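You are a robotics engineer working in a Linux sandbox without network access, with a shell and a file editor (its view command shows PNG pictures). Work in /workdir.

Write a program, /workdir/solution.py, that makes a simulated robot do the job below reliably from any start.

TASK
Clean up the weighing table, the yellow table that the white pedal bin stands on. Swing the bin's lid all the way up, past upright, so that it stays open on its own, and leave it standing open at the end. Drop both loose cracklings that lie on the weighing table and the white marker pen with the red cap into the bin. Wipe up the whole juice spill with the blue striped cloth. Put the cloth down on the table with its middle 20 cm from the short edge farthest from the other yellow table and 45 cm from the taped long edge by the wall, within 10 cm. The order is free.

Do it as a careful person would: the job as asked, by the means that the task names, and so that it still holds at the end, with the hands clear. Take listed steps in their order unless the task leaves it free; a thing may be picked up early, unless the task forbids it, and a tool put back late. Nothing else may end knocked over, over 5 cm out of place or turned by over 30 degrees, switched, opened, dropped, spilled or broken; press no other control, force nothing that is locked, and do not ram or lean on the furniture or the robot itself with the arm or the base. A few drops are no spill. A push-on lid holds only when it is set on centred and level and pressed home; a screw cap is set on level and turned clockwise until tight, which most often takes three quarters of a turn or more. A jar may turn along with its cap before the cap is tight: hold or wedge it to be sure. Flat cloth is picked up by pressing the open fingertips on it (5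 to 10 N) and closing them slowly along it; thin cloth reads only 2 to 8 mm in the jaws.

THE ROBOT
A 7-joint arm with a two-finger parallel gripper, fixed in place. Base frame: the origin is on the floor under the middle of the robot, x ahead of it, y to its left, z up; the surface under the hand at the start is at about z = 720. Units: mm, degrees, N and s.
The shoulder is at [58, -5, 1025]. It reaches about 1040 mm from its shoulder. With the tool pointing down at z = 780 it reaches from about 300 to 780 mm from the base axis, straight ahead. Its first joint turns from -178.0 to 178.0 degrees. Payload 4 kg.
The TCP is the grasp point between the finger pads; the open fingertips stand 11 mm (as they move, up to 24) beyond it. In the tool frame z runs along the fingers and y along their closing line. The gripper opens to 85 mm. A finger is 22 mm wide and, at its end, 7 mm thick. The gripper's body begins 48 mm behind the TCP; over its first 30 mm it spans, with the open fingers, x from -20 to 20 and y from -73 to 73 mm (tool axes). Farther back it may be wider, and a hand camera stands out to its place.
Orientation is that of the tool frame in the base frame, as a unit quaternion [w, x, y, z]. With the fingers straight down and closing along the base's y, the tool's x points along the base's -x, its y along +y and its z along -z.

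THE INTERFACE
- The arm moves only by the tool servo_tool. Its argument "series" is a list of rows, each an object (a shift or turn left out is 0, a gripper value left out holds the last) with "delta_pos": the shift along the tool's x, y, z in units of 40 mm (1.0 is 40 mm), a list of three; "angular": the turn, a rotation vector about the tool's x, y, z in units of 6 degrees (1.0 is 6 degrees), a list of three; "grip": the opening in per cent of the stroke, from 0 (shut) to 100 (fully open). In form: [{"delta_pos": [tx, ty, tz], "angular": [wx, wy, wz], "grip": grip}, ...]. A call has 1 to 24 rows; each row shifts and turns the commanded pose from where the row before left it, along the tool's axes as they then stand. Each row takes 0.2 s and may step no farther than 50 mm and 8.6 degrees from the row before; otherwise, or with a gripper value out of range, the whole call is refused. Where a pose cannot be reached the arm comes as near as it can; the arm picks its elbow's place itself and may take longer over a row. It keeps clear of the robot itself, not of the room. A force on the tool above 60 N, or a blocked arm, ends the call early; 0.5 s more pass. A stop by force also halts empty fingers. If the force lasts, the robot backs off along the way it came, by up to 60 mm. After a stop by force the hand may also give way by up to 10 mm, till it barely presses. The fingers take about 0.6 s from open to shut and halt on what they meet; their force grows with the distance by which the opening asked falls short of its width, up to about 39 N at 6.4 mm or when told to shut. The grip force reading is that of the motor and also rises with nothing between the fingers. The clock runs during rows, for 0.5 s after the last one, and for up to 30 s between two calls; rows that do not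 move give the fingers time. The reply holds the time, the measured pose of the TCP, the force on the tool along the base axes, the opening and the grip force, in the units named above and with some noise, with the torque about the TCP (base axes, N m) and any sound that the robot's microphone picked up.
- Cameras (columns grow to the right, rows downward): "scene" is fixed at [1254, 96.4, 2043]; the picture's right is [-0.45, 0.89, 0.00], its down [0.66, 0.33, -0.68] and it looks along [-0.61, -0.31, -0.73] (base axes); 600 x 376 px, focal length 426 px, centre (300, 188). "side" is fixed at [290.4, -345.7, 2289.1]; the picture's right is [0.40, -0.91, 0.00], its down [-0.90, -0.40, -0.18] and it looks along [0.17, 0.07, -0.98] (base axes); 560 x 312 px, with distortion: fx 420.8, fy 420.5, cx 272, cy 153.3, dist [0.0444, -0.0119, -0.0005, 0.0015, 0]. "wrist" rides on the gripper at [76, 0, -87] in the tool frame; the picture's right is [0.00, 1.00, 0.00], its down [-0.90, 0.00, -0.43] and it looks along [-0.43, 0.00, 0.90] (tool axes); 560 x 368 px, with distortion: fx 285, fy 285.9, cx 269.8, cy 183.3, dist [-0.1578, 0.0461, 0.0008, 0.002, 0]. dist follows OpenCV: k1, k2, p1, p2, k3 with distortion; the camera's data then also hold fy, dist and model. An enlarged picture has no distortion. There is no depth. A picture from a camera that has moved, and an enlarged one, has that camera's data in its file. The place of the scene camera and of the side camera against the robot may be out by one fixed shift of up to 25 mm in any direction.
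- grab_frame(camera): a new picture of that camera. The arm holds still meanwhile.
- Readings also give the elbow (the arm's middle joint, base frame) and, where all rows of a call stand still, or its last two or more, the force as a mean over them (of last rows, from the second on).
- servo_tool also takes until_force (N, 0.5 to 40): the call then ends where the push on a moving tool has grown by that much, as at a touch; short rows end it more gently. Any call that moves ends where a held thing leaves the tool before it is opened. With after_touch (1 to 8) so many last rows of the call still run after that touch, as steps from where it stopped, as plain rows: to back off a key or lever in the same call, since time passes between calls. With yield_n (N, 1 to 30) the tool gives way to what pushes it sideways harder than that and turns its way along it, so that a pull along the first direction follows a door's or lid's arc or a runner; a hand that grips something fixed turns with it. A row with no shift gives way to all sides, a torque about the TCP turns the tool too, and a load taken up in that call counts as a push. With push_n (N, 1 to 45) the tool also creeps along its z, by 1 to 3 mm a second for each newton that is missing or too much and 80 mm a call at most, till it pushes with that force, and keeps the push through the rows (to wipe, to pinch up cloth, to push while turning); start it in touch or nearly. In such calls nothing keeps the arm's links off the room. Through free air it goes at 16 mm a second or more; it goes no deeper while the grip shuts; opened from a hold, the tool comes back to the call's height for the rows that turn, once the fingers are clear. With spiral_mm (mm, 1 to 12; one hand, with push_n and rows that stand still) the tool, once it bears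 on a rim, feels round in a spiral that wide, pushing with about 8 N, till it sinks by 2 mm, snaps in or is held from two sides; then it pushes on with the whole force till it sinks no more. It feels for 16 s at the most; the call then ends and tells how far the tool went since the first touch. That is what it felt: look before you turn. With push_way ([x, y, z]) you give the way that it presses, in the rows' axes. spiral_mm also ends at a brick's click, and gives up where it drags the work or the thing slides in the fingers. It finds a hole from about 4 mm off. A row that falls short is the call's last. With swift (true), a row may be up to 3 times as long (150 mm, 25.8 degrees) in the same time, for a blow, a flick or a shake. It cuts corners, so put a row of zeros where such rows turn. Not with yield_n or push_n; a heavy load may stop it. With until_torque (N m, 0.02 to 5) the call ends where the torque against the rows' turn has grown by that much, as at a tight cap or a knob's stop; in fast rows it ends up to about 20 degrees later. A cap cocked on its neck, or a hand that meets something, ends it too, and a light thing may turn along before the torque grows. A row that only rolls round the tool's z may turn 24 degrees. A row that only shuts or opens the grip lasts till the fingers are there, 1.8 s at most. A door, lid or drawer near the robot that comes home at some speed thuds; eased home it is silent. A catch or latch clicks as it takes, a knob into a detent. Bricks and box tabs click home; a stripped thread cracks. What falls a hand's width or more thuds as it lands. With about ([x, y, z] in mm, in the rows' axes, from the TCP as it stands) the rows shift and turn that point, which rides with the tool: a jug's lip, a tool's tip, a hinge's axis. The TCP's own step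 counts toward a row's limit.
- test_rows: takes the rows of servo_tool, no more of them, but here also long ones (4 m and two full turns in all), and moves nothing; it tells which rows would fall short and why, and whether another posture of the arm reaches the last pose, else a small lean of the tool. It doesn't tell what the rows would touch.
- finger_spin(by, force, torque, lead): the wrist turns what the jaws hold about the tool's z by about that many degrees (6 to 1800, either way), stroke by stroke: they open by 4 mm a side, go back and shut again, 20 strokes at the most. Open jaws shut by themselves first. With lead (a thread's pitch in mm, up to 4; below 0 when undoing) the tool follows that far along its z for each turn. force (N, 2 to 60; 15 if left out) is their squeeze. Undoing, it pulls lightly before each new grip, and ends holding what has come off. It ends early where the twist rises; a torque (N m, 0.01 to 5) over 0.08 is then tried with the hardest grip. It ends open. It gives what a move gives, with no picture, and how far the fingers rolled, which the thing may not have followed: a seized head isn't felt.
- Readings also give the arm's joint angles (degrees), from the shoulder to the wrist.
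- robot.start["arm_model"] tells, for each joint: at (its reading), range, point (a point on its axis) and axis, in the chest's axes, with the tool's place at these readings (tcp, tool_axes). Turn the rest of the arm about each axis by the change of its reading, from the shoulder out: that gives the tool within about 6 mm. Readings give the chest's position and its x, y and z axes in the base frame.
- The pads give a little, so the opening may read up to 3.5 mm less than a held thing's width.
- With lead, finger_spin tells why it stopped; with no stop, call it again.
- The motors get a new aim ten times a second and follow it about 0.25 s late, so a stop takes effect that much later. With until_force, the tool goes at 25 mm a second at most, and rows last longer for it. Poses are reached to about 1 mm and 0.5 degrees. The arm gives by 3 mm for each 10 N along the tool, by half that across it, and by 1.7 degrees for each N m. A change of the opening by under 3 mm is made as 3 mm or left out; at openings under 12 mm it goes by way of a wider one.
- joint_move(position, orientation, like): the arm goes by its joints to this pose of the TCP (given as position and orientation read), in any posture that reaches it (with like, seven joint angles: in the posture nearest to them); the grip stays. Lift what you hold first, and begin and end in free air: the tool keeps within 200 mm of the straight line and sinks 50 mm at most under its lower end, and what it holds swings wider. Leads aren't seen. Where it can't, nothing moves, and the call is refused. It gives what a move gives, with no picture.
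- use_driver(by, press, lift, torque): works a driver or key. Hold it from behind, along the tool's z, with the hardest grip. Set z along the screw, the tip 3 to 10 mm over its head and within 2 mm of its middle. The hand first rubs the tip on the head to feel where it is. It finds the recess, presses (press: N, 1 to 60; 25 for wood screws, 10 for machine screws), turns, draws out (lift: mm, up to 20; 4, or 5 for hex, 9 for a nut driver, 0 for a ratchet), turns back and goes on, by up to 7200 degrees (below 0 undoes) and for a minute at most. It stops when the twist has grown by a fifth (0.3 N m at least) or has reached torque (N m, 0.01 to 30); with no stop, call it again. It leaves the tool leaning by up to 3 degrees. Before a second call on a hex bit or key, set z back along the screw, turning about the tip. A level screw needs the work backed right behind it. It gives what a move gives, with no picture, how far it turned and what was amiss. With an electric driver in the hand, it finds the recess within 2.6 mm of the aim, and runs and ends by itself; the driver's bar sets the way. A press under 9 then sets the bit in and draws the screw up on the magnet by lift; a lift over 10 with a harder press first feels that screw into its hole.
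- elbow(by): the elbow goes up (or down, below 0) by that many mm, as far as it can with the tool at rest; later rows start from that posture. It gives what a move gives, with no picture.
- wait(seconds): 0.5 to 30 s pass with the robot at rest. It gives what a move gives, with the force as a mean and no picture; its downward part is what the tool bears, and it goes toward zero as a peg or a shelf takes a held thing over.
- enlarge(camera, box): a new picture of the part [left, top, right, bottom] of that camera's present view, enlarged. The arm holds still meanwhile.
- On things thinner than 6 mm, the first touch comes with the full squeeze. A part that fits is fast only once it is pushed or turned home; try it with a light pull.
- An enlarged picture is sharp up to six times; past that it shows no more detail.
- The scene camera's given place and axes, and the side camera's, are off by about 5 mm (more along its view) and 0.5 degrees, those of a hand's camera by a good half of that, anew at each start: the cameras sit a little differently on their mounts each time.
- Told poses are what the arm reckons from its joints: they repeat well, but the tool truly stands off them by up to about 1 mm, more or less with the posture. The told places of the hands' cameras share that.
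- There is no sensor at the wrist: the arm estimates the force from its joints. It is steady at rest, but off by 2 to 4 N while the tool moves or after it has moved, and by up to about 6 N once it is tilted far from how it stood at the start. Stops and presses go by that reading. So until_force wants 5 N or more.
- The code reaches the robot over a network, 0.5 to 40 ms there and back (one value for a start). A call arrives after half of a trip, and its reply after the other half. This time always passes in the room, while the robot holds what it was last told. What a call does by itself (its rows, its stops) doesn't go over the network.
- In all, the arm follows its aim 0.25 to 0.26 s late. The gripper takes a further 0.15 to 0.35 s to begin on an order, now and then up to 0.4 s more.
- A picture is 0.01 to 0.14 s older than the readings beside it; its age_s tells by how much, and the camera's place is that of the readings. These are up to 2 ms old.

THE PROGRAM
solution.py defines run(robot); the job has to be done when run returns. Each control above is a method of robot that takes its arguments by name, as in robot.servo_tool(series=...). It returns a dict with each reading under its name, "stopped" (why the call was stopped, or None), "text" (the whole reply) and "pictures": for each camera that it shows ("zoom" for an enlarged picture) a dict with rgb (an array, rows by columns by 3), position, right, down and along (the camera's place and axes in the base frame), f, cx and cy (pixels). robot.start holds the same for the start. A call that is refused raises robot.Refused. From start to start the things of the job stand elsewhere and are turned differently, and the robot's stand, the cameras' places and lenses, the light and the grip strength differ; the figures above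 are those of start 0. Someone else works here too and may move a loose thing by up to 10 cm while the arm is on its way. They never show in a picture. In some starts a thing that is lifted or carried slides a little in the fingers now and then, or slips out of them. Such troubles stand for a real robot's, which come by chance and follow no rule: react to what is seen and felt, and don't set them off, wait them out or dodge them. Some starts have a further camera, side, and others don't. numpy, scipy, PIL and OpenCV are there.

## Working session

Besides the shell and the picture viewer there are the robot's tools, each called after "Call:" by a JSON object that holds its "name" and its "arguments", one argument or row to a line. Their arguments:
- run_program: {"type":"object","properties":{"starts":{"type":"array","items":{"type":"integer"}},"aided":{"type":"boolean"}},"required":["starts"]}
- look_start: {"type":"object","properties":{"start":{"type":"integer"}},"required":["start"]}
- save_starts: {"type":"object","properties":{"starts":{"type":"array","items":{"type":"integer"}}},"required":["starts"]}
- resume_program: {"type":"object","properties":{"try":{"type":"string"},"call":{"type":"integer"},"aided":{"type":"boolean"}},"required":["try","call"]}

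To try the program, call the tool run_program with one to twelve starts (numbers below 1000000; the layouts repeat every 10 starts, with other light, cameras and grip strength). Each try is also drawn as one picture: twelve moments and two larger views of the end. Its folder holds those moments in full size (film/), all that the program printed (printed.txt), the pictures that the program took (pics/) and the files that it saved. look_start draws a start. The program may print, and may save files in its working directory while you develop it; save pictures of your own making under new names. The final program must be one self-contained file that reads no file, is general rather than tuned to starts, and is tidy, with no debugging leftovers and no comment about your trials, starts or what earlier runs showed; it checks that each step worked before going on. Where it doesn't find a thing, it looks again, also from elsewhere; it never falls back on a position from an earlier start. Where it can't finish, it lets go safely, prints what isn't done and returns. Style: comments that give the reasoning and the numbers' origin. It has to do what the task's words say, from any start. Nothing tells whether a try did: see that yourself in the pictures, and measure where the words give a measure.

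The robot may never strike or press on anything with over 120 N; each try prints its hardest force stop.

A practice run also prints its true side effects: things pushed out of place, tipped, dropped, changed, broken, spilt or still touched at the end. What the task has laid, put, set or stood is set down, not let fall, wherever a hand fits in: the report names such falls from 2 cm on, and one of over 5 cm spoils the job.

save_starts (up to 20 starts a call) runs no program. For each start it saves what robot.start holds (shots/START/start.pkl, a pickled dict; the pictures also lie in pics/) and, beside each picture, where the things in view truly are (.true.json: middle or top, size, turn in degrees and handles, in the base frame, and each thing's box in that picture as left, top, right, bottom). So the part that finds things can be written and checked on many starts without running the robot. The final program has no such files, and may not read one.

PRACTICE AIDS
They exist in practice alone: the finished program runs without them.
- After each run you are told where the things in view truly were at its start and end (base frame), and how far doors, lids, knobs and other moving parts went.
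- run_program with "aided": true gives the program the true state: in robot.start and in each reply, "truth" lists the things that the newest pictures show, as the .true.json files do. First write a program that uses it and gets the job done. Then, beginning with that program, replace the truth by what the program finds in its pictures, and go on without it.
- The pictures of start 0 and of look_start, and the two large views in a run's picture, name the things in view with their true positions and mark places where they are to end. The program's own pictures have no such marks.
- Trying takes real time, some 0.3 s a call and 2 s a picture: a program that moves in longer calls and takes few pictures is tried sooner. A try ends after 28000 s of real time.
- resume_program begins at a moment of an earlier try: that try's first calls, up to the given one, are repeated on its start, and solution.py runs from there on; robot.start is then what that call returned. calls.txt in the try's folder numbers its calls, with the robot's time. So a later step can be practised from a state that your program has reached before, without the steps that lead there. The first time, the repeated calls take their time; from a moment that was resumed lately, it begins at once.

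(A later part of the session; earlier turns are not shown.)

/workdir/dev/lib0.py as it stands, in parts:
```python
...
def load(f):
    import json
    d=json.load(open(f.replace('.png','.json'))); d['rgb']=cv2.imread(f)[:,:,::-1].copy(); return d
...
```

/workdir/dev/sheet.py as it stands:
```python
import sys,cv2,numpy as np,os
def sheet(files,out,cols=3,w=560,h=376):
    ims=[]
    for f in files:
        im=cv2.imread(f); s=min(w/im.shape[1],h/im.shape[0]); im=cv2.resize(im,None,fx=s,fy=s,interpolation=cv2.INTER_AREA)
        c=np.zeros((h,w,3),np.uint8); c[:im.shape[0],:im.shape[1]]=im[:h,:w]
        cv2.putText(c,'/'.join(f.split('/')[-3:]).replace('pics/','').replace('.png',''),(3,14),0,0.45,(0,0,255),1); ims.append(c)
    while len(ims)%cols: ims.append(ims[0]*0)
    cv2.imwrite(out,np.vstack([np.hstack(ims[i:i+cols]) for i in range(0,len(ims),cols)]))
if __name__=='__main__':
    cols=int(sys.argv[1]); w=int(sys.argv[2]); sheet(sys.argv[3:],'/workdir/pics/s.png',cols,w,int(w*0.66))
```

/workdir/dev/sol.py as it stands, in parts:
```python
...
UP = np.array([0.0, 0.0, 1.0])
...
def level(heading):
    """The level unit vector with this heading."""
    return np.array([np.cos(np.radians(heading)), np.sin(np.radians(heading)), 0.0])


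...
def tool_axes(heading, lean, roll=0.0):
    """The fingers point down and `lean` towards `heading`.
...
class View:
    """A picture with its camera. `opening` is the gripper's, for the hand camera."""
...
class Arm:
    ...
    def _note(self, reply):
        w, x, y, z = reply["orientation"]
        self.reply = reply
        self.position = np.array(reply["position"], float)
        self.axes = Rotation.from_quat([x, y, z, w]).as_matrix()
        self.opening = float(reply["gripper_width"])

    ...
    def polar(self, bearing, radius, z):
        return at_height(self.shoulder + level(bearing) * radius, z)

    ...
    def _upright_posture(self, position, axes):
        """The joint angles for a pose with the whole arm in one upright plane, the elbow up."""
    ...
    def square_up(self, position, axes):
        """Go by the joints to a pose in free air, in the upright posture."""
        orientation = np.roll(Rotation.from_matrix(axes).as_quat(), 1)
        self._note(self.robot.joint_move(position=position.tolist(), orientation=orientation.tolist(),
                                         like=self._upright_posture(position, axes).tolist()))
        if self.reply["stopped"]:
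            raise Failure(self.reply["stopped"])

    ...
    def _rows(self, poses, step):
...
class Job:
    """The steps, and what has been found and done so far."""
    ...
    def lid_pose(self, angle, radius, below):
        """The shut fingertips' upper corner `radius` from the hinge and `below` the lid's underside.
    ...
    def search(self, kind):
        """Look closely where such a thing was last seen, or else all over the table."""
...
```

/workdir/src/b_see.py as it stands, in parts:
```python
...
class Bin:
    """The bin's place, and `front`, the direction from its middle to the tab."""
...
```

Call:
{"name": "run_program", "arguments": {
  "starts": [50,51,52,53,54,55,56,57,58,59]
}}

```text
start 50: the program ran to its end; ended at 308 s after 158 calls; force stops 0; side effects: none; picture: runs/030_start50/film.png
truly, at the start (base frame, mm): pedal bin lid middle [599.0, -469.0, 1083.0], turned to -0.0 degrees (shut 0.0, open 94.0); pork crackling middle [391.0, 116.0, 727.0], turned -168.0 degrees; pedal bin middle [600.0, -470.0, 892.0], turned -135.0 degrees; pork crackling middle [374.0, 5.0, 726.0], turned -81.0 degrees; marker pen middle [440.0, 170.0, 729.0], turned -180.0 degrees; dish cloth middle [699.0, -49.0, 721.0], its own corners [[875.0, -185.0, 721.0], [835.0, 116.0, 721.0], [533.0, 81.0, 721.0], [573.0, -219.0, 721.0]], 100% lying open; weighing table top [730.0, -300.0, 720.0], turned 90.0 degrees
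truly, at the end (base frame, mm): pedal bin lid middle [705.0, -575.0, 1194.0], turned to 94.0 degrees (shut 0.0, open 94.0); pork crackling middle [677.0, -478.0, 749.0], turned 52.0 degrees; pedal bin middle [600.0, -470.0, 892.0], turned -135.0 degrees; pork crackling middle [579.0, -529.0, 749.0], turned -166.0 degrees; marker pen middle [605.0, -469.0, 753.0], turned 139.0 degrees; dish cloth middle [563.0, 37.0, 733.0], its own corners [[573.0, 17.0, 722.0], [638.0, 99.0, 723.0], [461.0, 55.0, 725.0], [509.0, 37.0, 721.0]], 23% lying open; weighing table top [730.0, -300.0, 720.0], turned 90.0 degrees
truly, parts that move: pedal bin lid turns from 0 (shut) to 94 (open) degrees: -0 at the start, -0 to 94 on the way, 94 at the end; pedal turns from 0 (shut) to 6 (open) degrees: -0 at the start, -0 to -0 on the way, -0 at the end
crackling: stopped in row 3: the held thing left the tool; the commanded pose is now the measured one
Done.

start 51: the program ran to its end; ended at 288 s after 146 calls; force stops 0; side effects: none; picture: runs/030_start51/film.png
truly, at the start (base frame, mm): pedal bin lid middle [549.0, -519.0, 1083.0], turned to -0.0 degrees (shut 0.0, open 94.0); pork crackling middle [335.0, 42.0, 727.0], turned 73.0 degrees; pedal bin middle [550.0, -520.0, 892.0], turned -135.0 degrees; pork crackling middle [335.0, -190.0, 726.0], turned -45.0 degrees; marker pen middle [390.0, 120.0, 729.0], turned -180.0 degrees; dish cloth middle [649.0, -99.0, 721.0], its own corners [[825.0, -235.0, 721.0], [785.0, 66.0, 721.0], [483.0, 31.0, 721.0], [523.0, -269.0, 721.0]], 100% lying open; weighing table top [680.0, -350.0, 720.0], turned 90.0 degrees
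truly, at the end (base frame, mm): pedal bin lid middle [655.0, -625.0, 1194.0], turned to 94.0 degrees (shut 0.0, open 94.0); pork crackling middle [518.0, -430.0, 749.0], turned 135.0 degrees; pedal bin middle [550.0, -520.0, 892.0], turned -135.0 degrees; pork crackling middle [597.0, -522.0, 749.0], turned -166.0 degrees; marker pen middle [557.0, -525.0, 753.0], turned 134.0 degrees; dish cloth middle [523.0, -24.0, 737.0], its own corners [[540.0, 9.0, 722.0], [565.0, 52.0, 721.0], [506.0, 5.0, 721.0], [490.0, -62.0, 721.0]], 16% lying open; weighing table top [680.0, -350.0, 720.0], turned 90.0 degrees
truly, parts that move: pedal bin lid turns from 0 (shut) to 94 (open) degrees: -0 at the start, -0 to 94 on the way, 94 at the end; pedal turns from 0 (shut) to 6 (open) degrees: -0 at the start, -0 to -0 on the way, -0 at the end
Done.

start 52: the program ran to its end; ended at 291 s after 145 calls; force stops 0; side effects: none; picture: runs/030_start52/film.png
truly, at the start (base frame, mm): pedal bin lid middle [549.0, -469.0, 1083.0], turned to -0.0 degrees (shut 0.0, open 94.0); pork crackling middle [306.0, 132.0, 727.0], turned 3.0 degrees; pedal bin middle [550.0, -470.0, 892.0], turned -135.0 degrees; pork crackling middle [390.0, -109.0, 726.0], turned -170.0 degrees; marker pen middle [390.0, 170.0, 729.0], turned -180.0 degrees; dish cloth middle [649.0, -49.0, 721.0], its own corners [[825.0, -185.0, 721.0], [785.0, 116.0, 721.0], [483.0, 81.0, 721.0], [523.0, -219.0, 721.0]], 100% lying open; weighing table top [680.0, -300.0, 720.0], turned 90.0 degrees
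truly, at the end (base frame, mm): pedal bin lid middle [655.0, -575.0, 1194.0], turned to 94.0 degrees (shut 0.0, open 94.0); pork crackling middle [523.0, -546.0, 751.0], turned 136.0 degrees; pedal bin middle [550.0, -470.0, 892.0], turned -135.0 degrees; pork crackling middle [646.0, -482.0, 750.0], turned 41.0 degrees; marker pen middle [554.0, -471.0, 753.0], turned 136.0 degrees; dish cloth middle [512.0, 46.0, 735.0], its own corners [[517.0, 35.0, 721.0], [569.0, 92.0, 721.0], [488.0, 117.0, 721.0], [502.0, 19.0, 721.0]], 22% lying open; weighing table top [680.0, -300.0, 720.0], turned 90.0 degrees
truly, parts that move: pedal bin lid turns from 0 (shut) to 94 (open) degrees: -0 at the start, -0 to 94 on the way, 94 at the end; pedal turns from 0 (shut) to 6 (open) degrees: -0 at the start, -0 to -0 on the way, -0 at the end
crackling: it slipped out of the fingers
Done.

start 53: the program ran to its end; ended at 351 s after 178 calls; force stops 0; side effects: none; picture: runs/030_start53/film.png
truly, at the start (base frame, mm): pedal bin lid middle [21.0, -685.0, 1083.0], turned to -0.0 degrees (shut 0.0, open 94.0); pork crackling middle [346.0, -46.0, 727.0], turned -20.0 degrees; pedal bin middle [21.0, -686.0, 892.0], turned -180.0 degrees; pork crackling middle [150.0, -229.0, 726.0], turned 61.0 degrees; marker pen middle [361.0, -120.0, 729.0], turned 135.0 degrees; dish cloth middle [389.0, -458.0, 721.0], its own corners [[417.0, -678.0, 721.0], [602.0, -438.0, 721.0], [364.0, -249.0, 721.0], [180.0, -489.0, 721.0]], 100% lying open; weighing table top [233.0, -658.0, 720.0], turned 45.0 degrees
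truly, at the end (base frame, mm): pedal bin lid middle [21.0, -834.0, 1194.0], turned to 94.0 degrees (shut 0.0, open 94.0); pork crackling middle [-51.0, -730.0, 751.0], turned -31.0 degrees; pedal bin middle [21.0, -686.0, 892.0], turned 180.0 degrees; pork crackling middle [-7.0, -718.0, 750.0], turned 17.0 degrees; marker pen middle [31.0, -695.0, 752.0], turned 87.0 degrees; dish cloth middle [369.0, -300.0, 737.0], its own corners [[348.0, -346.0, 724.0], [406.0, -356.0, 724.0], [352.0, -248.0, 722.0], [322.0, -299.0, 721.0]], 17% lying open; weighing table top [233.0, -658.0, 720.0], turned 45.0 degrees
truly, parts that move: pedal bin lid turns from 0 (shut) to 94 (open) degrees: -0 at the start, -0 to 94 on the way, 94 at the end; pedal turns from 0 (shut) to 6 (open) degrees: -0 at the start, -0 to -0 on the way, -0 at the end; kitchen scale power button slides from 0 (shut) to 2 (open) mm: -0 at the start, -0 to -0 on the way, -0 at the end
crackling: stopped in row 10: the held thing left the tool; the commanded pose is now the measured one
crackling: it slipped out of the fingers
Done.

start 54: the program ran to its end; ended at 288 s after 143 calls; force stops 0; side effects: none; picture: runs/030_start54/film.png
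truly, at the start (base frame, mm): pedal bin lid middle [549.0, -469.0, 1083.0], turned to -0.0 degrees (shut 0.0, open 94.0); pork crackling middle [377.0, 231.0, 727.0], turned -80.0 degrees; pedal bin middle [550.0, -470.0, 892.0], turned -135.0 degrees; pork crackling middle [306.0, -204.0, 726.0], turned 89.0 degrees; marker pen middle [390.0, 170.0, 729.0], turned -180.0 degrees; dish cloth middle [649.0, -49.0, 721.0], its own corners [[825.0, -185.0, 721.0], [785.0, 116.0, 721.0], [483.0, 81.0, 721.0], [523.0, -219.0, 721.0]], 100% lying open; weighing table top [680.0, -300.0, 720.0], turned 90.0 degrees
truly, at the end (base frame, mm): pedal bin lid middle [655.0, -575.0, 1194.0], turned to 94.0 degrees (shut 0.0, open 94.0); pedal bin middle [550.0, -470.0, 892.0], turned -135.0 degrees; pork crackling middle [491.0, -533.0, 749.0], turned -106.0 degrees; marker pen middle [561.0, -466.0, 752.0], turned 138.0 degrees; dish cloth middle [521.0, 50.0, 735.0], its own corners [[572.0, -19.0, 724.0], [601.0, 108.0, 726.0], [511.0, 126.0, 721.0], [503.0, 11.0, 721.0]], 23% lying open; weighing table top [680.0, -300.0, 720.0], turned 90.0 degrees
truly, parts that move: pedal bin lid turns from 0 (shut) to 94 (open) degrees: -0 at the start, -0 to 94 on the way, 94 at the end; pedal turns from 0 (shut) to 6 (open) degrees: -0 at the start, -0 to -0 on the way, -0 at the end
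Done.

start 55: the program ran to its end; ended at 340 s after 180 calls; force stops 0; side effects: none; picture: runs/030_start55/film.png
truly, at the start (base frame, mm): pedal bin lid middle [499.0, -469.0, 1083.0], turned to -0.0 degrees (shut 0.0, open 94.0); pork crackling middle [304.0, 79.0, 727.0], turned 3.0 degrees; pedal bin middle [500.0, -470.0, 892.0], turned -135.0 degrees; pork crackling middle [276.0, -207.0, 726.0], turned -88.0 degrees; marker pen middle [340.0, 170.0, 729.0], turned -180.0 degrees; dish cloth middle [599.0, -49.0, 721.0], its own corners [[775.0, -185.0, 721.0], [735.0, 116.0, 721.0], [433.0, 81.0, 721.0], [473.0, -219.0, 721.0]], 100% lying open; weighing table top [630.0, -300.0, 720.0], turned 90.0 degrees
truly, at the end (base frame, mm): pedal bin lid middle [605.0, -575.0, 1194.0], turned to 94.0 degrees (shut 0.0, open 94.0); pork crackling middle [454.0, -463.0, 753.0], turned -88.0 degrees; pedal bin middle [500.0, -470.0, 892.0], turned -135.0 degrees; pork crackling middle [434.0, -453.0, 749.0], turned -65.0 degrees; marker pen middle [507.0, -468.0, 752.0], turned 133.0 degrees; dish cloth middle [488.0, 25.0, 735.0], its own corners [[474.0, 3.0, 721.0], [574.0, 84.0, 724.0], [487.0, 101.0, 724.0], [446.0, 6.0, 721.0]], 17% lying open; weighing table top [630.0, -300.0, 720.0], turned 90.0 degrees
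truly, parts that move: pedal bin lid turns from 0 (shut) to 94 (open) degrees: -0 at the start, -0 to 94 on the way, 94 at the end; pedal turns from 0 (shut) to 6 (open) degrees: -0 at the start, -0 to -0 on the way, -0 at the end
crackling: stopped in row 3: the held thing left the tool; the commanded pose is now the measured one
crackling: stopped in row 3: the held thing left the tool; the commanded pose is now the measured one
crackling: stopped in row 3: the held thing left the tool; the commanded pose is now the measured one
Done.

start 56: the program ran to its end; ended at 289 s after 146 calls; force stops 0; side effects: none; picture: runs/030_start56/film.png
truly, at the start (base frame, mm): pedal bin lid middle [21.0, -685.0, 1083.0], turned to -0.0 degrees (shut 0.0, open 94.0); pork crackling middle [316.0, -232.0, 727.0], turned -167.0 degrees; pedal bin middle [21.0, -686.0, 892.0], turned -180.0 degrees; pork crackling middle [140.0, -211.0, 726.0], turned -53.0 degrees; marker pen middle [361.0, -120.0, 729.0], turned 135.0 degrees; dish cloth middle [389.0, -458.0, 721.0], its own corners [[417.0, -678.0, 721.0], [602.0, -438.0, 721.0], [364.0, -249.0, 721.0], [180.0, -489.0, 721.0]], 100% lying open; weighing table top [233.0, -658.0, 720.0], turned 45.0 degrees
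truly, at the end (base frame, mm): pedal bin lid middle [21.0, -834.0, 1194.0], turned to 94.0 degrees (shut 0.0, open 94.0); pork crackling middle [-49.0, -690.0, 750.0], turned 16.0 degrees; pedal bin middle [21.0, -686.0, 892.0], turned 180.0 degrees; pork crackling middle [-9.0, -765.0, 749.0], turned -20.0 degrees; marker pen middle [22.0, -688.0, 753.0], turned 87.0 degrees; dish cloth middle [393.0, -279.0, 734.0], its own corners [[425.0, -356.0, 730.0], [461.0, -284.0, 725.0], [332.0, -218.0, 722.0], [345.0, -296.0, 721.0]], 19% lying open; weighing table top [233.0, -658.0, 720.0], turned 45.0 degrees
truly, parts that move: pedal bin lid turns from 0 (shut) to 94 (open) degrees: -0 at the start, -0 to 94 on the way, 94 at the end; pedal turns from 0 (shut) to 6 (open) degrees: -0 at the start, -0 to -0 on the way, -0 at the end
Done.

start 57: the program ran to its end; ended at 288 s after 143 calls; force stops 0; side effects: none; picture: runs/030_start57/film.png
truly, at the start (base frame, mm): pedal bin lid middle [499.0, -469.0, 1083.0], turned to -0.0 degrees (shut 0.0, open 94.0); pork crackling middle [353.0, 233.0, 727.0], turned -46.0 degrees; pedal bin middle [500.0, -470.0, 892.0], turned -135.0 degrees; pork crackling middle [275.0, -283.0, 726.0], turned -110.0 degrees; marker pen middle [340.0, 170.0, 729.0], turned -180.0 degrees; dish cloth middle [599.0, -49.0, 721.0], its own corners [[775.0, -185.0, 721.0], [735.0, 116.0, 721.0], [433.0, 81.0, 721.0], [473.0, -219.0, 721.0]], 100% lying open; weighing table top [630.0, -300.0, 720.0], turned 90.0 degrees
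truly, at the end (base frame, mm): pedal bin lid middle [605.0, -575.0, 1194.0], turned to 94.0 degrees (shut 0.0, open 94.0); pork crackling middle [551.0, -468.0, 749.0], turned 13.0 degrees; pedal bin middle [500.0, -470.0, 892.0], turned -135.0 degrees; pork crackling middle [452.0, -457.0, 750.0], turned 5.0 degrees; marker pen middle [504.0, -469.0, 753.0], turned 133.0 degrees; dish cloth middle [475.0, 51.0, 731.0], its own corners [[492.0, 37.0, 721.0], [545.0, 92.0, 721.0], [461.0, 78.0, 721.0], [458.0, 25.0, 721.0]], 19% lying open; weighing table top [630.0, -300.0, 720.0], turned 90.0 degrees
truly, parts that move: pedal bin lid turns from 0 (shut) to 94 (open) degrees: -0 at the start, -0 to 94 on the way, 94 at the end; pedal turns from 0 (shut) to 6 (open) degrees: -0 at the start, -0 to -0 on the way, -0 at the end
Done.

start 58: the program ran to its end; ended at 293 s after 146 calls; force stops 0; side effects: none; picture: runs/030_start58/film.png
truly, at the start (base frame, mm): pedal bin lid middle [549.0, -469.0, 1083.0], turned to -0.0 degrees (shut 0.0, open 94.0); pork crackling middle [470.0, 224.0, 727.0], turned -79.0 degrees; pedal bin middle [550.0, -470.0, 892.0], turned -135.0 degrees; pork crackling middle [416.0, 81.0, 726.0], turned -70.0 degrees; marker pen middle [390.0, 170.0, 729.0], turned -180.0 degrees; dish cloth middle [649.0, -49.0, 721.0], its own corners [[825.0, -185.0, 721.0], [785.0, 116.0, 721.0], [483.0, 81.0, 721.0], [523.0, -219.0, 721.0]], 100% lying open; weighing table top [680.0, -300.0, 720.0], turned 90.0 degrees
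truly, at the end (base frame, mm): pedal bin lid middle [655.0, -575.0, 1194.0], turned to 94.0 degrees (shut 0.0, open 94.0); pork crackling middle [458.0, -430.0, 751.0], turned -137.0 degrees; pedal bin middle [550.0, -470.0, 892.0], turned -135.0 degrees; pork crackling middle [473.0, -461.0, 749.0], turned -92.0 degrees; marker pen middle [554.0, -472.0, 753.0], turned 135.0 degrees; dish cloth middle [516.0, 45.0, 732.0], its own corners [[531.0, -5.0, 721.0], [576.0, 91.0, 721.0], [409.0, 53.0, 727.0], [465.0, 13.0, 721.0]], 25% lying open; weighing table top [680.0, -300.0, 720.0], turned 90.0 degrees
truly, parts that move: pedal bin lid turns from 0 (shut) to 94 (open) degrees: -0 at the start, -0 to 94 on the way, 94 at the end; pedal turns from 0 (shut) to 6 (open) degrees: -0 at the start, -0 to -0 on the way, -0 at the end
Done.

start 59: the program ran to its end; ended at 438 s after 271 calls; force stops 0; side effects: dish cloth on the floor; bin lid was not taken as far as it goes; picture: runs/030_start59/film.png
truly, at the start (base frame, mm): pedal bin lid middle [499.0, -469.0, 1083.0], turned to -0.0 degrees (shut 0.0, open 94.0); pork crackling middle [285.0, -117.0, 727.0], turned 162.0 degrees; pedal bin middle [500.0, -470.0, 892.0], turned -135.0 degrees; pork crackling middle [275.0, -186.0, 726.0], turned 142.0 degrees; marker pen middle [340.0, 170.0, 729.0], turned -180.0 degrees; dish cloth middle [599.0, -49.0, 721.0], its own corners [[775.0, -185.0, 721.0], [735.0, 116.0, 721.0], [433.0, 81.0, 721.0], [473.0, -219.0, 721.0]], 100% lying open; weighing table top [630.0, -300.0, 720.0], turned 90.0 degrees
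truly, at the end (base frame, mm): pedal bin lid middle [499.0, -469.0, 1083.0], turned to -0.0 degrees (shut 0.0, open 94.0); pork crackling middle [293.0, -174.0, 727.0], turned 55.0 degrees; pedal bin middle [500.0, -470.0, 892.0], turned -135.0 degrees; pork crackling middle [274.0, -187.0, 727.0], turned 141.0 degrees; marker pen middle [340.0, 170.0, 729.0], turned -180.0 degrees; dish cloth middle [257.0, 68.0, 33.0], its own corners [[278.0, 197.0, 1.0], [180.0, 87.0, 55.0], [202.0, 104.0, 47.0], [312.0, 55.0, 2.0]], 23% lying open; weighing table top [630.0, -300.0, 720.0], turned 90.0 degrees
truly, parts that move: pedal bin lid turns from 0 (shut) to 94 (open) degrees: -0 at the start, -0 to -0 on the way, -0 at the end; pedal turns from 0 (shut) to 6 (open) degrees: -0 at the start, -0 to -0 on the way, -0 at the end
lid: it found no way there; nothing moved
lid: it found no way there; nothing moved
lid: it found no way there; nothing moved
wiping: the arm fell short of its aim
wiping: the arm fell short of its aim
wiping: the arm fell short of its aim
wiping: the cloth was not found
wiping: the cloth was not found
wiping: the cloth was not found
cloth: the cloth was not found
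cloth: the cloth was not found
cloth: the cloth was not found
cloth: the cloth was not found
lid: the lid does not stand open
Not done: the juice is not wiped up; 2 crackling not in the bin; 1 marker not in the bin; the lid does not stand open; the cloth is not in its place
```

View /workdir/runs/030_start59/film.png

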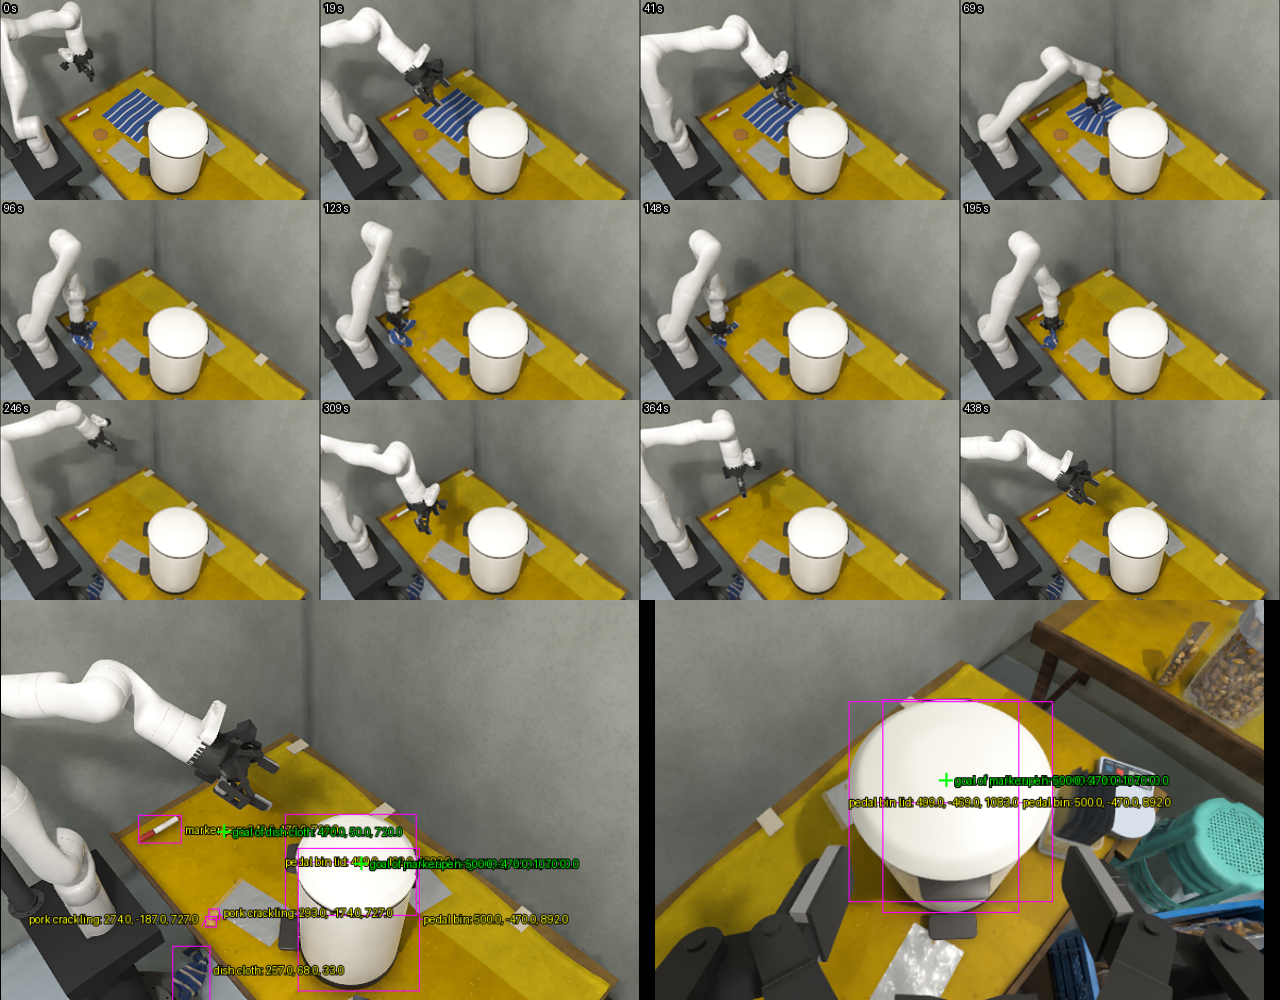

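```bash
cd /workdir && ls runs/030_start59 runs/030_start59/pics | head -40; cut -c1-330 runs/030_start59/calls.txt | head -130
```

```text
runs/030_start59:
calls.txt
film
film.png
pics
printed.txt
solution.py

runs/030_start59/pics:
000_scene.json
000_scene.png
000_side.json
000_side.png
000_wrist.json
000_wrist.png
001_scene.json
001_scene.png
002_side.json
002_side.png
003_wrist.json
003_wrist.png
006_wrist.json
006_wrist.png
008_wrist.json
008_wrist.png
011_wrist.json
011_wrist.png
013_wrist.json
013_wrist.png
015_wrist.json
015_wrist.png
018_wrist.json
018_wrist.png
021_wrist.json
021_wrist.png
025_wrist.json
025_wrist.png
029_wrist.json
029_wrist.png
031_wrist.json
1 0.1 s grab_frame
2 0.1 s grab_frame
3 0.1 s grab_frame
4 7.5 s joint_move
5 7.5 s grab_frame
6 9.7 s joint_move
7 9.7 s grab_frame
8 12.6 s joint_move
9 12.6 s grab_frame
10 14.8 s joint_move
11 14.8 s grab_frame
12 17.1 s joint_move
13 17.1 s grab_frame
14 19.3 s joint_move
15 19.3 s grab_frame
16 26.9 s servo_tool
17 26.9 s grab_frame
18 32.3 s servo_tool
19 33.0 s servo_tool
20 33.1 s grab_frame
21 35.3 s elbow
22 40.6 s servo_tool
23 40.7 s grab_frame
24 42.0 s servo_tool
25 42.0 s grab_frame
26 43.4 s servo_tool
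27 43.4 s grab_frame
28 44.8 s servo_tool
29 44.8 s grab_frame
30 46.2 s servo_tool
31 46.2 s grab_frame
32 47.5 s servo_tool
33 47.6 s grab_frame
34 50.1 s servo_tool
35 50.2 s grab_frame
36 52.0 s servo_tool
37 52.0 s grab_frame
38 55.3 s servo_tool
39 55.3 s grab_frame
40 56.7 s servo_tool
41 59.2 s servo_tool
42 69.3 s servo_tool
43 73.0 s servo_tool
44 78.2 s servo_tool
45 81.6 s servo_tool
46 83.7 s servo_tool
47 89.0 s servo_tool
48 93.6 s servo_tool
49 96.2 s servo_tool
50 98.4 s servo_tool
51 99.1 s servo_tool
52 101.6 s servo_tool
53 105.4 s servo_tool
54 107.1 s servo_tool
55 110.1 s servo_tool
56 110.1 s grab_frame
57 111.8 s servo_tool
58 111.9 s grab_frame
59 114.6 s servo_tool
60 114.6 s grab_frame
61 116.0 s servo_tool
62 118.3 s servo_tool
63 123.5 s servo_tool
64 127.4 s servo_tool
65 129.1 s servo_tool
66 133.3 s servo_tool
67 135.4 s servo_tool
68 140.8 s servo_tool
69 145.3 s servo_tool
70 148.4 s servo_tool
71 149.7 s servo_tool
72 151.8 s servo_tool
73 152.8 s servo_tool
74 155.5 s servo_tool
75 162.8 s servo_tool
76 164.5 s servo_tool
77 167.1 s servo_tool
78 167.1 s grab_frame
79 169.8 s servo_tool
80 169.9 s grab_frame
81 172.0 s servo_tool
82 174.6 s servo_tool
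83 184.5 s servo_tool
84 189.2 s servo_tool
85 190.9 s servo_tool
86 195.2 s servo_tool
87 197.4 s servo_tool
88 202.7 s servo_tool
89 207.2 s servo_tool
90 212.9 s servo_tool
91 214.0 s servo_tool
92 215.7 s servo_tool
93 216.7 s servo_tool
94 219.2 s servo_tool
95 222.0 s servo_tool
96 223.7 s servo_tool
97 226.8 s elbow
98 229.4 s servo_tool
99 229.4 s grab_frame
100 230.4 s servo_tool
101 230.4 s grab_frame
102 232.9 s servo_tool
103 232.9 s grab_frame
104 235.8 s servo_tool
105 235.8 s grab_frame
106 238.4 s servo_tool
107 238.4 s grab_frame
108 241.3 s servo_tool
109 241.4 s grab_frame
110 245.6 s servo_tool
111 245.6 s grab_frame
112 248.2 s servo_tool
113 248.2 s grab_frame
114 251.7 s servo_tool
115 251.8 s grab_frame
116 255.1 s servo_tool
117 255.1 s grab_frame
118 257.6 s servo_tool
119 257.6 s grab_frame
120 259.4 s servo_tool
121 259.4 s grab_frame
122 264.8 s servo_tool
123 264.8 s grab_frame
124 267.9 s servo_tool
125 267.9 s grab_frame
126 270.0 s servo_tool
127 270.1 s grab_frame
128 272.8 s servo_tool
129 272.8 s grab_frame
130 275.0 s servo_tool
```

```bash
cd /workdir && cp -r src src_bak2 && cat dev/build.sh dev/state.py dev/trace.py dev/ed.py; cat runs/030_start59/pics/025_wrist.json; echo; ls runs/030_start59/film; cat runs/030_start59/printed.txt | head
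```

```text
cd /workdir; cat src/a_head.py src/b_see.py src/c_arm.py src/d_job.py > dev/sol.py; cat dev/sol.py "$@" > solution.py; python3 -m py_compile solution.py

# ---- development: rebuild a Job from an earlier try's pictures
import glob as _glob, json as _json, re as _re_
from PIL import Image as _Image
def _load(p, opening=85.0):
    d=_json.load(open(p[:-4]+'.json')); d['rgb']=np.array(_Image.open(p).convert('RGB'))
    return View(d, opening if 'wrist' in p else None)
def restore(robot, folder):
    job=Job(robot)
    pics=sorted(_glob.glob('/workdir/runs/%s/pics/*.png'%folder))
    wr=[p for p in pics if 'wrist' in p][2:8]
    job.survey_views=[_load(p) for p in wr]
    fixed=[_load(p) for p in pics if '000_s' in p]
    job.table=Table(job.survey_views+fixed)
    tr=open('/workdir/runs/%s/trace.txt'%folder).read()
    m=_re_.search(r'measure_bin\(\) -> None.*\] \[(.*)\] (\S+)',tr)
    job.bin=Bin(np.array(m.group(1).split(),float),level(float(m.group(2))))
    m=_re_.search(r'calibrate\(\) -> None.*\] \[(.*)\]',tr)
    job.arm.camera_error=np.array(m.group(1).split(),float)
    m=_re_.search(r'cloth \[(.*)\] puddle \[(.*)\]',tr)
    job.cloth_place=np.array(m.group(1).split(),float); job.puddle=np.array(m.group(2).split(),float)
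    job.goal=job.table.point(job.table.ends[1]-200,job.table.sides[1]-450)
    job.lid_open=True
    return job
def snap(robot, place, half=260, cams=('scene','side')):
    for cam in cams:
        if cam not in robot.start['pictures']: 
            try: pic=robot.grab_frame(camera=cam)['pictures'][cam]
            except Exception: continue
            robot.start['pictures'][cam]=pic
        v=View(robot.start['pictures'][cam])
        px,_=v.project(Grid(place,half,half).points.reshape(-1,3))
        h,w=v.rgb.shape[:2]
        box=np.r_[np.maximum(px.min(0),0),np.minimum(px.max(0),[w,h])].astype(int).tolist()
        robot.enlarge(camera=cam,box=box)


# ---- development tracing (not part of the final program)
import time as _time
np.set_printoptions(precision=1, suppress=True, linewidth=200)
_log=open('trace.txt','w')
def _short(v):
    if isinstance(v,Kind): return v.name
    if isinstance(v,Sighting): return 'S(%s,%.2f)'%(v.place[:2],v.score)
    if isinstance(v,np.ndarray): return str(v) if v.size<=3 else ('h%.0f'%heading_of(v[:,0]) if v.shape==(3,3) else 'pts%d%s'%(len(v),v.mean(0)) if v.ndim==2 and v.shape[1]==3 else 'arr')
    if isinstance(v,(tuple,list)): return '('+','.join(_short(x) for x in v[:4])+')'
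    if isinstance(v,(int,float,bool,str,np.generic)) or v is None: return str(v)
    return type(v).__name__
def _wrap(cls,name):
    f=getattr(cls,name)
    def g(self,*a,**k):
        arm=self if cls is Arm else self.arm; out='?'
        try:
            r=f(self,*a,**k); out=_short(r); return r
        except Exception as e:
            out='EXC '+str(e)[:150]; raise
        finally:
            o=arm.reply; x='F %.0f'%o['grasp_force']
            if name=='survey' and self.table: x='goal %s bin %s hints %s cloth %s puddle %s'%(self.goal,self.bin and self.bin.middle,[_short(h) for h in self.hints.values()],self.cloth_place,self.puddle)
            if name=='calibrate': x=arm.camera_error
            if name=='measure_bin': x='%s %.1f'%(self.bin.middle,heading_of(self.bin.front))
            if name=='plan_wipe' and self.wipe_way is not None: x='way %.0f puddle %s n %d'%(heading_of(self.wipe_way),self.puddle,len(self.wet))
            if name=='locate_cloth': x=self.cloth_place
            print('%6.1f %s%s -> %s | tips %s w %.1f q %s %s'%(o['time'],name,_short(a),out,arm.tips,arm.opening,np.rint(o['joint angles']).astype(int),x),file=_log,flush=True)
    setattr(cls,name,g)
for _n in 'survey calibrate measure_bin open_lid check_lid look_closely plan_grasp draw_out pick carry_to_bin bin_one one_more_in_bin locate_cloth pinch_cloth set_cloth_down take_cloth plan_wipe wipe_once juice_left put_cloth_down let_go'.split():
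    if hasattr(Job,_n): _wrap(Job,_n)
for _n in 'touch_down squeeze'.split(): _wrap(Arm,_n)
_re=Arm.raise_elbow
def _re2(self):
    t=self.reply['time']; q=np.rint(self.reply['joint angles']).astype(int); e=self.reply['elbow'][2]; p=self.position
    _re(self)
    if self.reply['time']!=t: print('%6.1f elbow %s -> %s z %.0f -> %.0f moved %.1f %s'%(self.reply['time'],q,np.rint(self.reply['joint angles']).astype(int),e,self.reply['elbow'][2],np.linalg.norm(self.position-p),self.reply['stopped']),file=_log,flush=True)
Arm.raise_elbow=_re2
_wrap(Job,'find_goal')
_wo=Job.wipe_once
def _wo2(self):
    arm=self.arm; mv=arm.move; out=[]
    def move(*a,**k):
        r=mv(*a,**k)
        if arm.tips[2]<740:
            grid=Grid(arm.tips,220.,2.); blue=grid.opened(arm.look().from_above(grid).blue,6.)&(self.table.inset(grid.points)>0)
            out.append('%.0f/%.0f'%((arm.tips-self.puddle)@self.wipe_way,((grid.points[blue]-self.puddle)@self.wipe_way).max(initial=-999)))
        return r
    arm.move=move
    try: _wo(self)
    finally:
        del arm.move; print('lead',' '.join(out),file=_log,flush=True)
Job.wipe_once=_wo2
_di=Job.drop_in
def _di2(self,kind):
    _di(self,kind); v=self.arm.look()
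    print('count',kind.name,list(self.binned.values()),[count_in_bin(k,v,self.bin.middle) for k in self.binned],file=_log,flush=True)
Job.drop_in=_di2
def sub(path, old, new):
    s=open(path).read()
    assert s.count(old)==1, (path, old[:60], s.count(old))
    open(path,'w').write(s.replace(old,new))
A,B,C,D=['/workdir/src/'+n for n in ('a_head.py','b_see.py','c_arm.py','d_job.py')]
{"position": [359.4, 42.5, 961.6], "right": [0.9937, -0.112, 0.0032], "down": [-0.1025, -0.8968, 0.4303], "along": [-0.0453, -0.4279, -0.9027], "f": 285.0, "cx": 269.8, "cy": 183.3, "fy": 285.9, "dist": [-0.1578, 0.0461, 0.0008, 0.002, 0], "model": "radial", "age_s": 0.03}
00_0s.png
01_19s.png
02_41s.png
03_69s.png
04_96s.png
05_123s.png
06_148s.png
07_195s.png
08_246s.png
09_309s.png
10_364s.png
11_438s.png
lid: it found no way there; nothing moved
lid: it found no way there; nothing moved
lid: it found no way there; nothing moved
wiping: the arm fell short of its aim
wiping: the arm fell short of its aim
wiping: the arm fell short of its aim
wiping: the cloth was not found
wiping: the cloth was not found
wiping: the cloth was not found
cloth: the cloth was not found
```

```bash
cd /workdir && python3 dev/sheet.py 3 560 runs/030_start59/pics/000_scene.png runs/030_start59/pics/000_side.png runs/030_start59/pics/025_wrist.png $(ls runs/030_start59/film/* | sed -n '3p;8p;9p')
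```

```text
(no output)
```

View /workdir/pics/s.png

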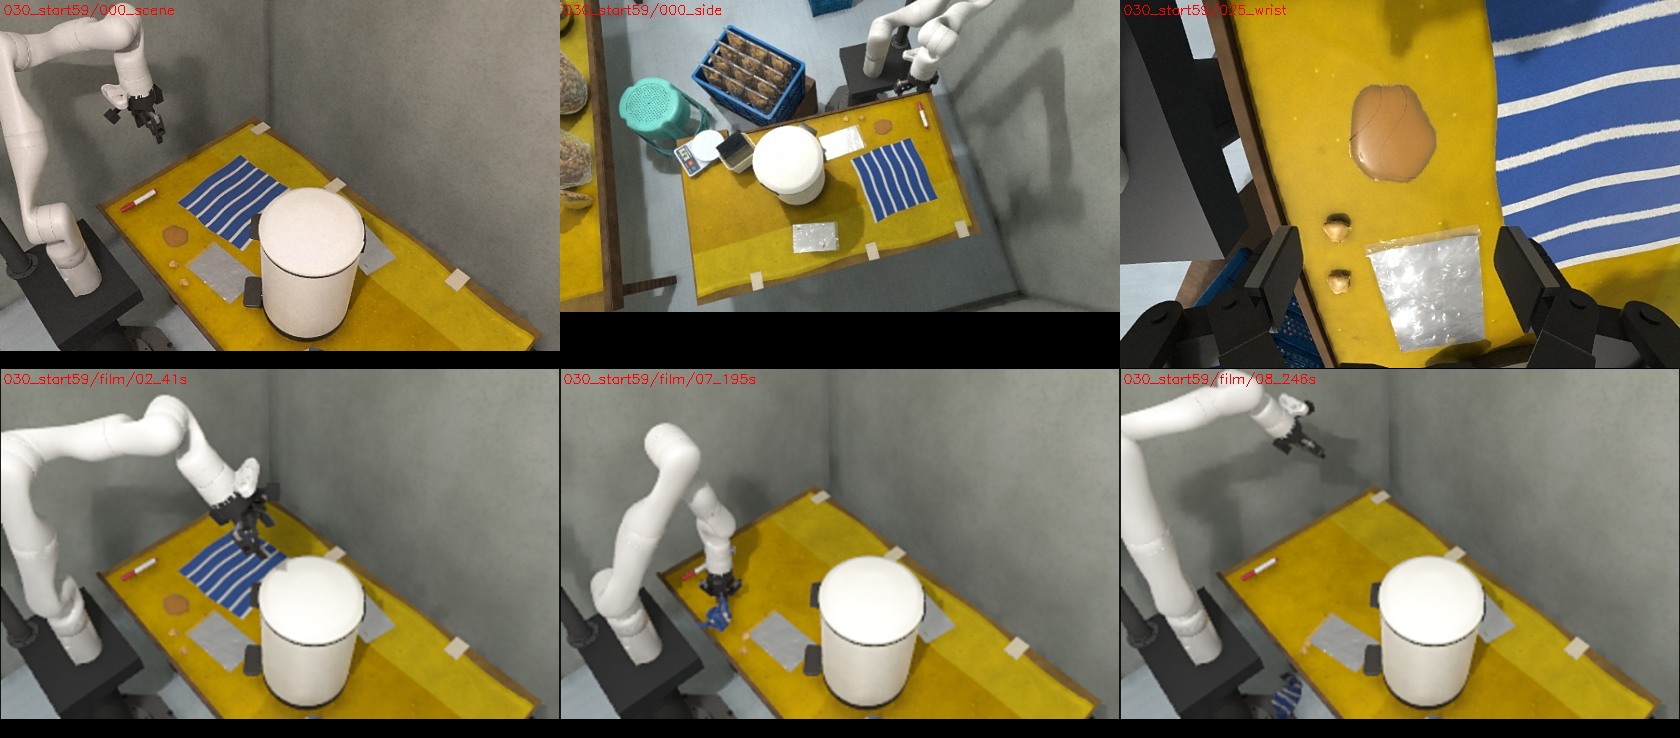

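```bash
cd /workdir && cat > dev/e10.py <<'EOF'

import glob as _glob, json as _json
from PIL import Image as _Image
np.set_printoptions(precision=1, suppress=True, linewidth=200)
def _load(p, opening=85.0):
    d=_json.load(open(p[:-4]+'.json')); d['rgb']=np.array(_Image.open(p).convert('RGB'))
    return View(d, opening if 'wrist' in p else None)
def run(robot):
    job=Job(robot); arm=job.arm
    print('shoulder',arm.shoulder,'q',arm.reply['joint angles'],arm.position, robot.start['arm_model']['range'])
    job.bin=Bin(np.array([500.,-470,720]),level(135.))
    edge=250.
    position, axes = job.lid_pose(0.0, edge + 70.0, 28.0)
    home=(arm.position,arm.axes)
    for dz in (150.,140.,160.,120.,180.):
        for like in (True,False):
            p=position+UP*dz
            o=np.roll(Rotation.from_matrix(axes).as_quat(), 1).tolist()
            q=arm._upright_posture(p,axes)
            try:
                arm._note(robot.joint_move(position=p.tolist(),orientation=o,**({'like':q.tolist()} if like else {})))
                print(dz,like,'ok',q,arm.reply['joint angles'])
                arm.square_up(*home); print('  back',arm.reply['joint angles'])
            except robot.Refused as e:
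                print(dz,like,'REF',q,e)
    print(robot.test_rows(series=arm._rows([(position+UP*150,axes)],40.))['text'])
EOF
sh dev/build.sh dev/e10.py
```

```text
(no output)
```

Call:
{"name": "resume_program", "arguments": {
  "try": "030_start59",
  "call": 25
}}

```text
start 59: the program ran to its end; ended at 60 s after 16 calls; force stops 0; side effects: bin lid was not taken as far as it goes; picture: runs/031_start59/film.png
truly, at the start (base frame, mm): pedal bin lid middle [499.0, -469.0, 1083.0], turned to -0.0 degrees (shut 0.0, open 94.0); pork crackling middle [285.0, -117.0, 727.0], turned 162.0 degrees; pedal bin middle [500.0, -470.0, 892.0], turned -135.0 degrees; pork crackling middle [275.0, -186.0, 726.0], turned 142.0 degrees; marker pen middle [340.0, 170.0, 729.0], turned -180.0 degrees; dish cloth middle [599.0, -49.0, 721.0], its own corners [[775.0, -185.0, 721.0], [735.0, 116.0, 721.0], [433.0, 81.0, 721.0], [473.0, -219.0, 721.0]], 100% lying open; weighing table top [630.0, -300.0, 720.0], turned 90.0 degrees
truly, at the end (base frame, mm): pedal bin lid middle [499.0, -469.0, 1083.0], turned to -0.0 degrees (shut 0.0, open 94.0); pork crackling middle [285.0, -117.0, 727.0], turned 162.0 degrees; pedal bin middle [500.0, -470.0, 892.0], turned -135.0 degrees; pork crackling middle [275.0, -186.0, 726.0], turned 142.0 degrees; marker pen middle [340.0, 170.0, 729.0], turned -180.0 degrees; dish cloth middle [599.0, -49.0, 721.0], its own corners [[775.0, -185.0, 721.0], [735.0, 116.0, 721.0], [433.0, 81.0, 721.0], [473.0, -219.0, 721.0]], 100% lying open; weighing table top [630.0, -300.0, 720.0], turned 90.0 degrees
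truly, parts that move: pedal bin lid turns from 0 (shut) to 94 (open) degrees: -0 at the start, -0 to -0 on the way, -0 at the end; pedal turns from 0 (shut) to 6 (open) degrees: -0 at the start, -0 to -0 on the way, -0 at the end
shoulder [  60.    -0.1 1024.7] q [-52.6, -7.4, -3.7, 85.2, -1.9, 61.8, 2.0] [ 366.6 -333.5 1273.2] [[-175.0, 175.0], [-126.0, 126.0], [-175.0, 175.0], [2.0, 145.0], [-175.0, 175.0], [-117.0, 117.0], [-175.0, 175.0]]
150.0 True REF [-50.6 -13.2   0.  103.8   0.   47.5   4.1] it found no way there; nothing moved
150.0 False ok [-50.6 -13.2   0.  103.8   0.   47.5   4.1] [-51.6, -13.3, -0.3, 103.8, -5.8, 47.8, 8.3]
  back [-47.3, -7.6, 0.7, 85.4, -0.8, 61.6, 1.3]
140.0 True REF [-50.6 -13.2   0.  105.6   0.   45.6   4.1] it found no way there; nothing moved
140.0 False ok [-50.6 -13.2   0.  105.6   0.   45.6   4.1] [-16.9, -15.6, 23.9, 106.2, 10.8, 46.4, -6.9]
  back [-45.8, -7.7, 1.6, 85.7, 0.0, 61.4, 0.4]
160.0 True REF [-50.6 -13.2   0.  101.9   0.   49.3   4.1] it found no way there; nothing moved
160.0 False ok [-50.6 -13.2   0.  101.9   0.   49.3   4.1] [-16.7, -15.6, 23.2, 102.5, 11.2, 50.2, -7.7]
  back [-45.3, -7.7, 1.9, 85.7, 0.5, 61.4, -0.1]
120.0 True REF [-50.6 -13.    0.  109.1   0.   41.9   4.1] it found no way there; nothing moved
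120.0 False ok [-50.6 -13.    0.  109.1   0.   41.9   4.1] [-18.3, -15.1, 23.1, 109.6, 11.0, 42.7, -7.2]
  back [-45.7, -7.7, 1.9, 85.6, -0.2, 61.4, 0.4]
180.0 True REF [-50.6 -13.1   0.   98.2   0.   52.9   4.1] it found no way there; nothing moved
180.0 False ok [-50.6 -13.1   0.   98.2   0.   52.9   4.1] [-49.2, -13.1, 1.3, 98.2, -4.5, 53.1, 6.8]
  back [-49.2, -7.6, -0.8, 85.5, -1.1, 61.4, 1.3]
every row is in reach
```

```bash
cd /workdir && cat > dev/e11.py <<'EOF'

np.set_printoptions(precision=1, suppress=True, linewidth=200)
def run(robot):
    job=Job(robot); arm=job.arm
    rng=np.random.default_rng(1)
    for i in range(22):
        b=rng.uniform(-90,20); r=rng.uniform(380,480); z=rng.uniform(1290,1340); lean=rng.choice([15,40,42,52])
        p,axes=arm.polar(b,r,z),tool_axes(b,lean)
        o=np.roll(Rotation.from_matrix(axes).as_quat(), 1).tolist()
        q=arm._upright_posture(p,axes); q0=arm.reply['joint angles']
        for name,opt in (('up',{'like':q.tolist()}),('now',{'like':q0}),('any',{})):
            try:
                arm._note(robot.joint_move(position=p.tolist(),orientation=o,**opt))
                if name!='up' or np.abs(q-arm.reply['joint angles']).max()>15: print(name,q,arm.reply['joint angles'])
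                break
            except robot.Refused as e:
                print(name,'REF',q)
EOF
sh dev/build.sh dev/e11.py
python3 - <<'EOF'
import re,glob,numpy as np
for f in sorted(glob.glob('/workdir/runs/0[12]*/trace.txt')):
    for m in re.finditer(r'way (\S+) puddle \[(.*?)\]',open(f).read()):
        w=np.radians(float(m.group(1))); p=np.array(m.group(2).split(),float)[:2]
        b=p-np.array([np.cos(w),np.sin(w)])*185
        s=int(re.search(r'start(\d+)',f).group(1))%10
        mid,ang={0:((730,-300),90),1:((680,-350),90),2:((680,-300),90),4:((680,-300),90),8:((680,-300),90),5:((630,-300),90),7:((630,-300),90),9:((630,-300),90),3:((233,-658),45),6:((233,-658),45)}[s]
        a=np.radians(ang); u=np.array([np.cos(a),np.sin(a)]); v=np.array([u[1],-u[0]])
        print(f.split('/')[3],m.group(1),'along %.0f across %.0f'%((b-mid)@u,(b-mid)@v),'r %.0f'%np.linalg.norm(b-[60,0]),'| puddle across %.0f r %.0f'%((p-mid)@v,np.linalg.norm(p-[60,0])))
EOF
grep -o '"name": "weighing table".\{0,300\}' shots/0/pics/*scene*.true.json | head -2
```

```text
010_start35 -90 along 457 across -280 r 330 | puddle across -280 r 292
016_start40 -90 along 459 across -279 r 422 | puddle across -279 r 392
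016_start41 -90 along 458 across -278 r 359 | puddle across -278 r 351
016_start42 -90 along 458 across -282 r 373 | puddle across -282 r 339
016_start43 -135 along 460 across -281 r 329 | puddle across -281 r 315
016_start44 -90 along 456 across -278 r 376 | puddle across -278 r 343
016_start45 -90 along 457 across -276 r 333 | puddle across -276 r 295
016_start46 -135 along 458 across -281 r 327 | puddle across -281 r 314
016_start47 -90 along 459 across -279 r 332 | puddle across -279 r 292
016_start48 -25 along -92 across -394 r 452 | puddle across -226 r 613
016_start49 -90 along 458 across -280 r 330 | puddle across -280 r 291
021_start1000 -90 along 458 across -281 r 420 | puddle across -281 r 390
021_start1014 -95 along 457 across -265 r 388 | puddle across -281 r 340
021_start1017 -90 along 457 across -279 r 330 | puddle across -279 r 292
021_start19 -90 along 455 across -279 r 329 | puddle across -279 r 292
021_start42 -95 along 457 across -266 r 387 | puddle across -282 r 339
021_start48 -90 along 458 across -281 r 374 | puddle across -281 r 340
027_start1002 -95 along 457 across -264 r 389 | puddle across -280 r 341
027_start1015 -95 along 453 across -260 r 345 | puddle across -276 r 295
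027_start1016 -135 along 455 across -278 r 329 | puddle across -278 r 318
027_start1018 -95 along 457 across -263 r 390 | puddle across -279 r 342
"name": "weighing table", "top": [730.0, -300.0, 720.0], "size": [900.0, 440.0], "yaw": 90.0}]}
```

Call:
{"name": "resume_program", "arguments": {
  "try": "030_start59",
  "call": 25
}}

```text
start 59: the program ran to its end; ended at 98 s after 27 calls; force stops 0; side effects: bin lid was not taken as far as it goes; picture: runs/032_start59/film.png
truly, at the start (base frame, mm): pedal bin lid middle [499.0, -469.0, 1083.0], turned to -0.0 degrees (shut 0.0, open 94.0); pork crackling middle [285.0, -117.0, 727.0], turned 162.0 degrees; pedal bin middle [500.0, -470.0, 892.0], turned -135.0 degrees; pork crackling middle [275.0, -186.0, 726.0], turned 142.0 degrees; marker pen middle [340.0, 170.0, 729.0], turned -180.0 degrees; dish cloth middle [599.0, -49.0, 721.0], its own corners [[775.0, -185.0, 721.0], [735.0, 116.0, 721.0], [433.0, 81.0, 721.0], [473.0, -219.0, 721.0]], 100% lying open; weighing table top [630.0, -300.0, 720.0], turned 90.0 degrees
truly, at the end (base frame, mm): pedal bin lid middle [499.0, -469.0, 1083.0], turned to -0.0 degrees (shut 0.0, open 94.0); pork crackling middle [285.0, -117.0, 727.0], turned 162.0 degrees; pedal bin middle [500.0, -470.0, 892.0], turned -135.0 degrees; pork crackling middle [275.0, -186.0, 726.0], turned 142.0 degrees; marker pen middle [340.0, 170.0, 729.0], turned -180.0 degrees; dish cloth middle [599.0, -49.0, 721.0], its own corners [[775.0, -185.0, 721.0], [735.0, 116.0, 721.0], [433.0, 81.0, 721.0], [473.0, -219.0, 721.0]], 100% lying open; weighing table top [630.0, -300.0, 720.0], turned 90.0 degrees
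truly, parts that move: pedal bin lid turns from 0 (shut) to 94 (open) degrees: -0 at the start, -0 to -0 on the way, -0 at the end
up REF [-55.7 -16.8   0.   89.3   0.   55.4   0. ]
now REF [-55.7 -16.8   0.   89.3   0.   55.4   0. ]
any [-55.7 -16.8   0.   89.3   0.   55.4   0. ] [-11.7, -20.6, 23.5, 90.1, 25.8, 59.3, -21.2]
up REF [-45.  -16.4   0.   96.6   0.   47.8   0. ]
now [-45.  -16.4   0.   96.6   0.   47.8   0. ] [-5.1, -19.5, 23.0, 97.1, 24.8, 51.5, -21.3]
up REF [-30.8 -18.1   0.   90.5   0.   55.6  -0. ]
now [-30.8 -18.1   0.   90.5   0.   55.6  -0. ] [1.4, -20.0, 16.5, 90.8, 19.9, 58.1, -16.6]
up REF [-59.9 -14.5   0.   80.7   0.   73.9  -0. ]
now [-59.9 -14.5   0.   80.7   0.   73.9  -0. ] [-18.7, -17.5, 22.7, 81.3, 18.0, 76.1, -15.4]
```

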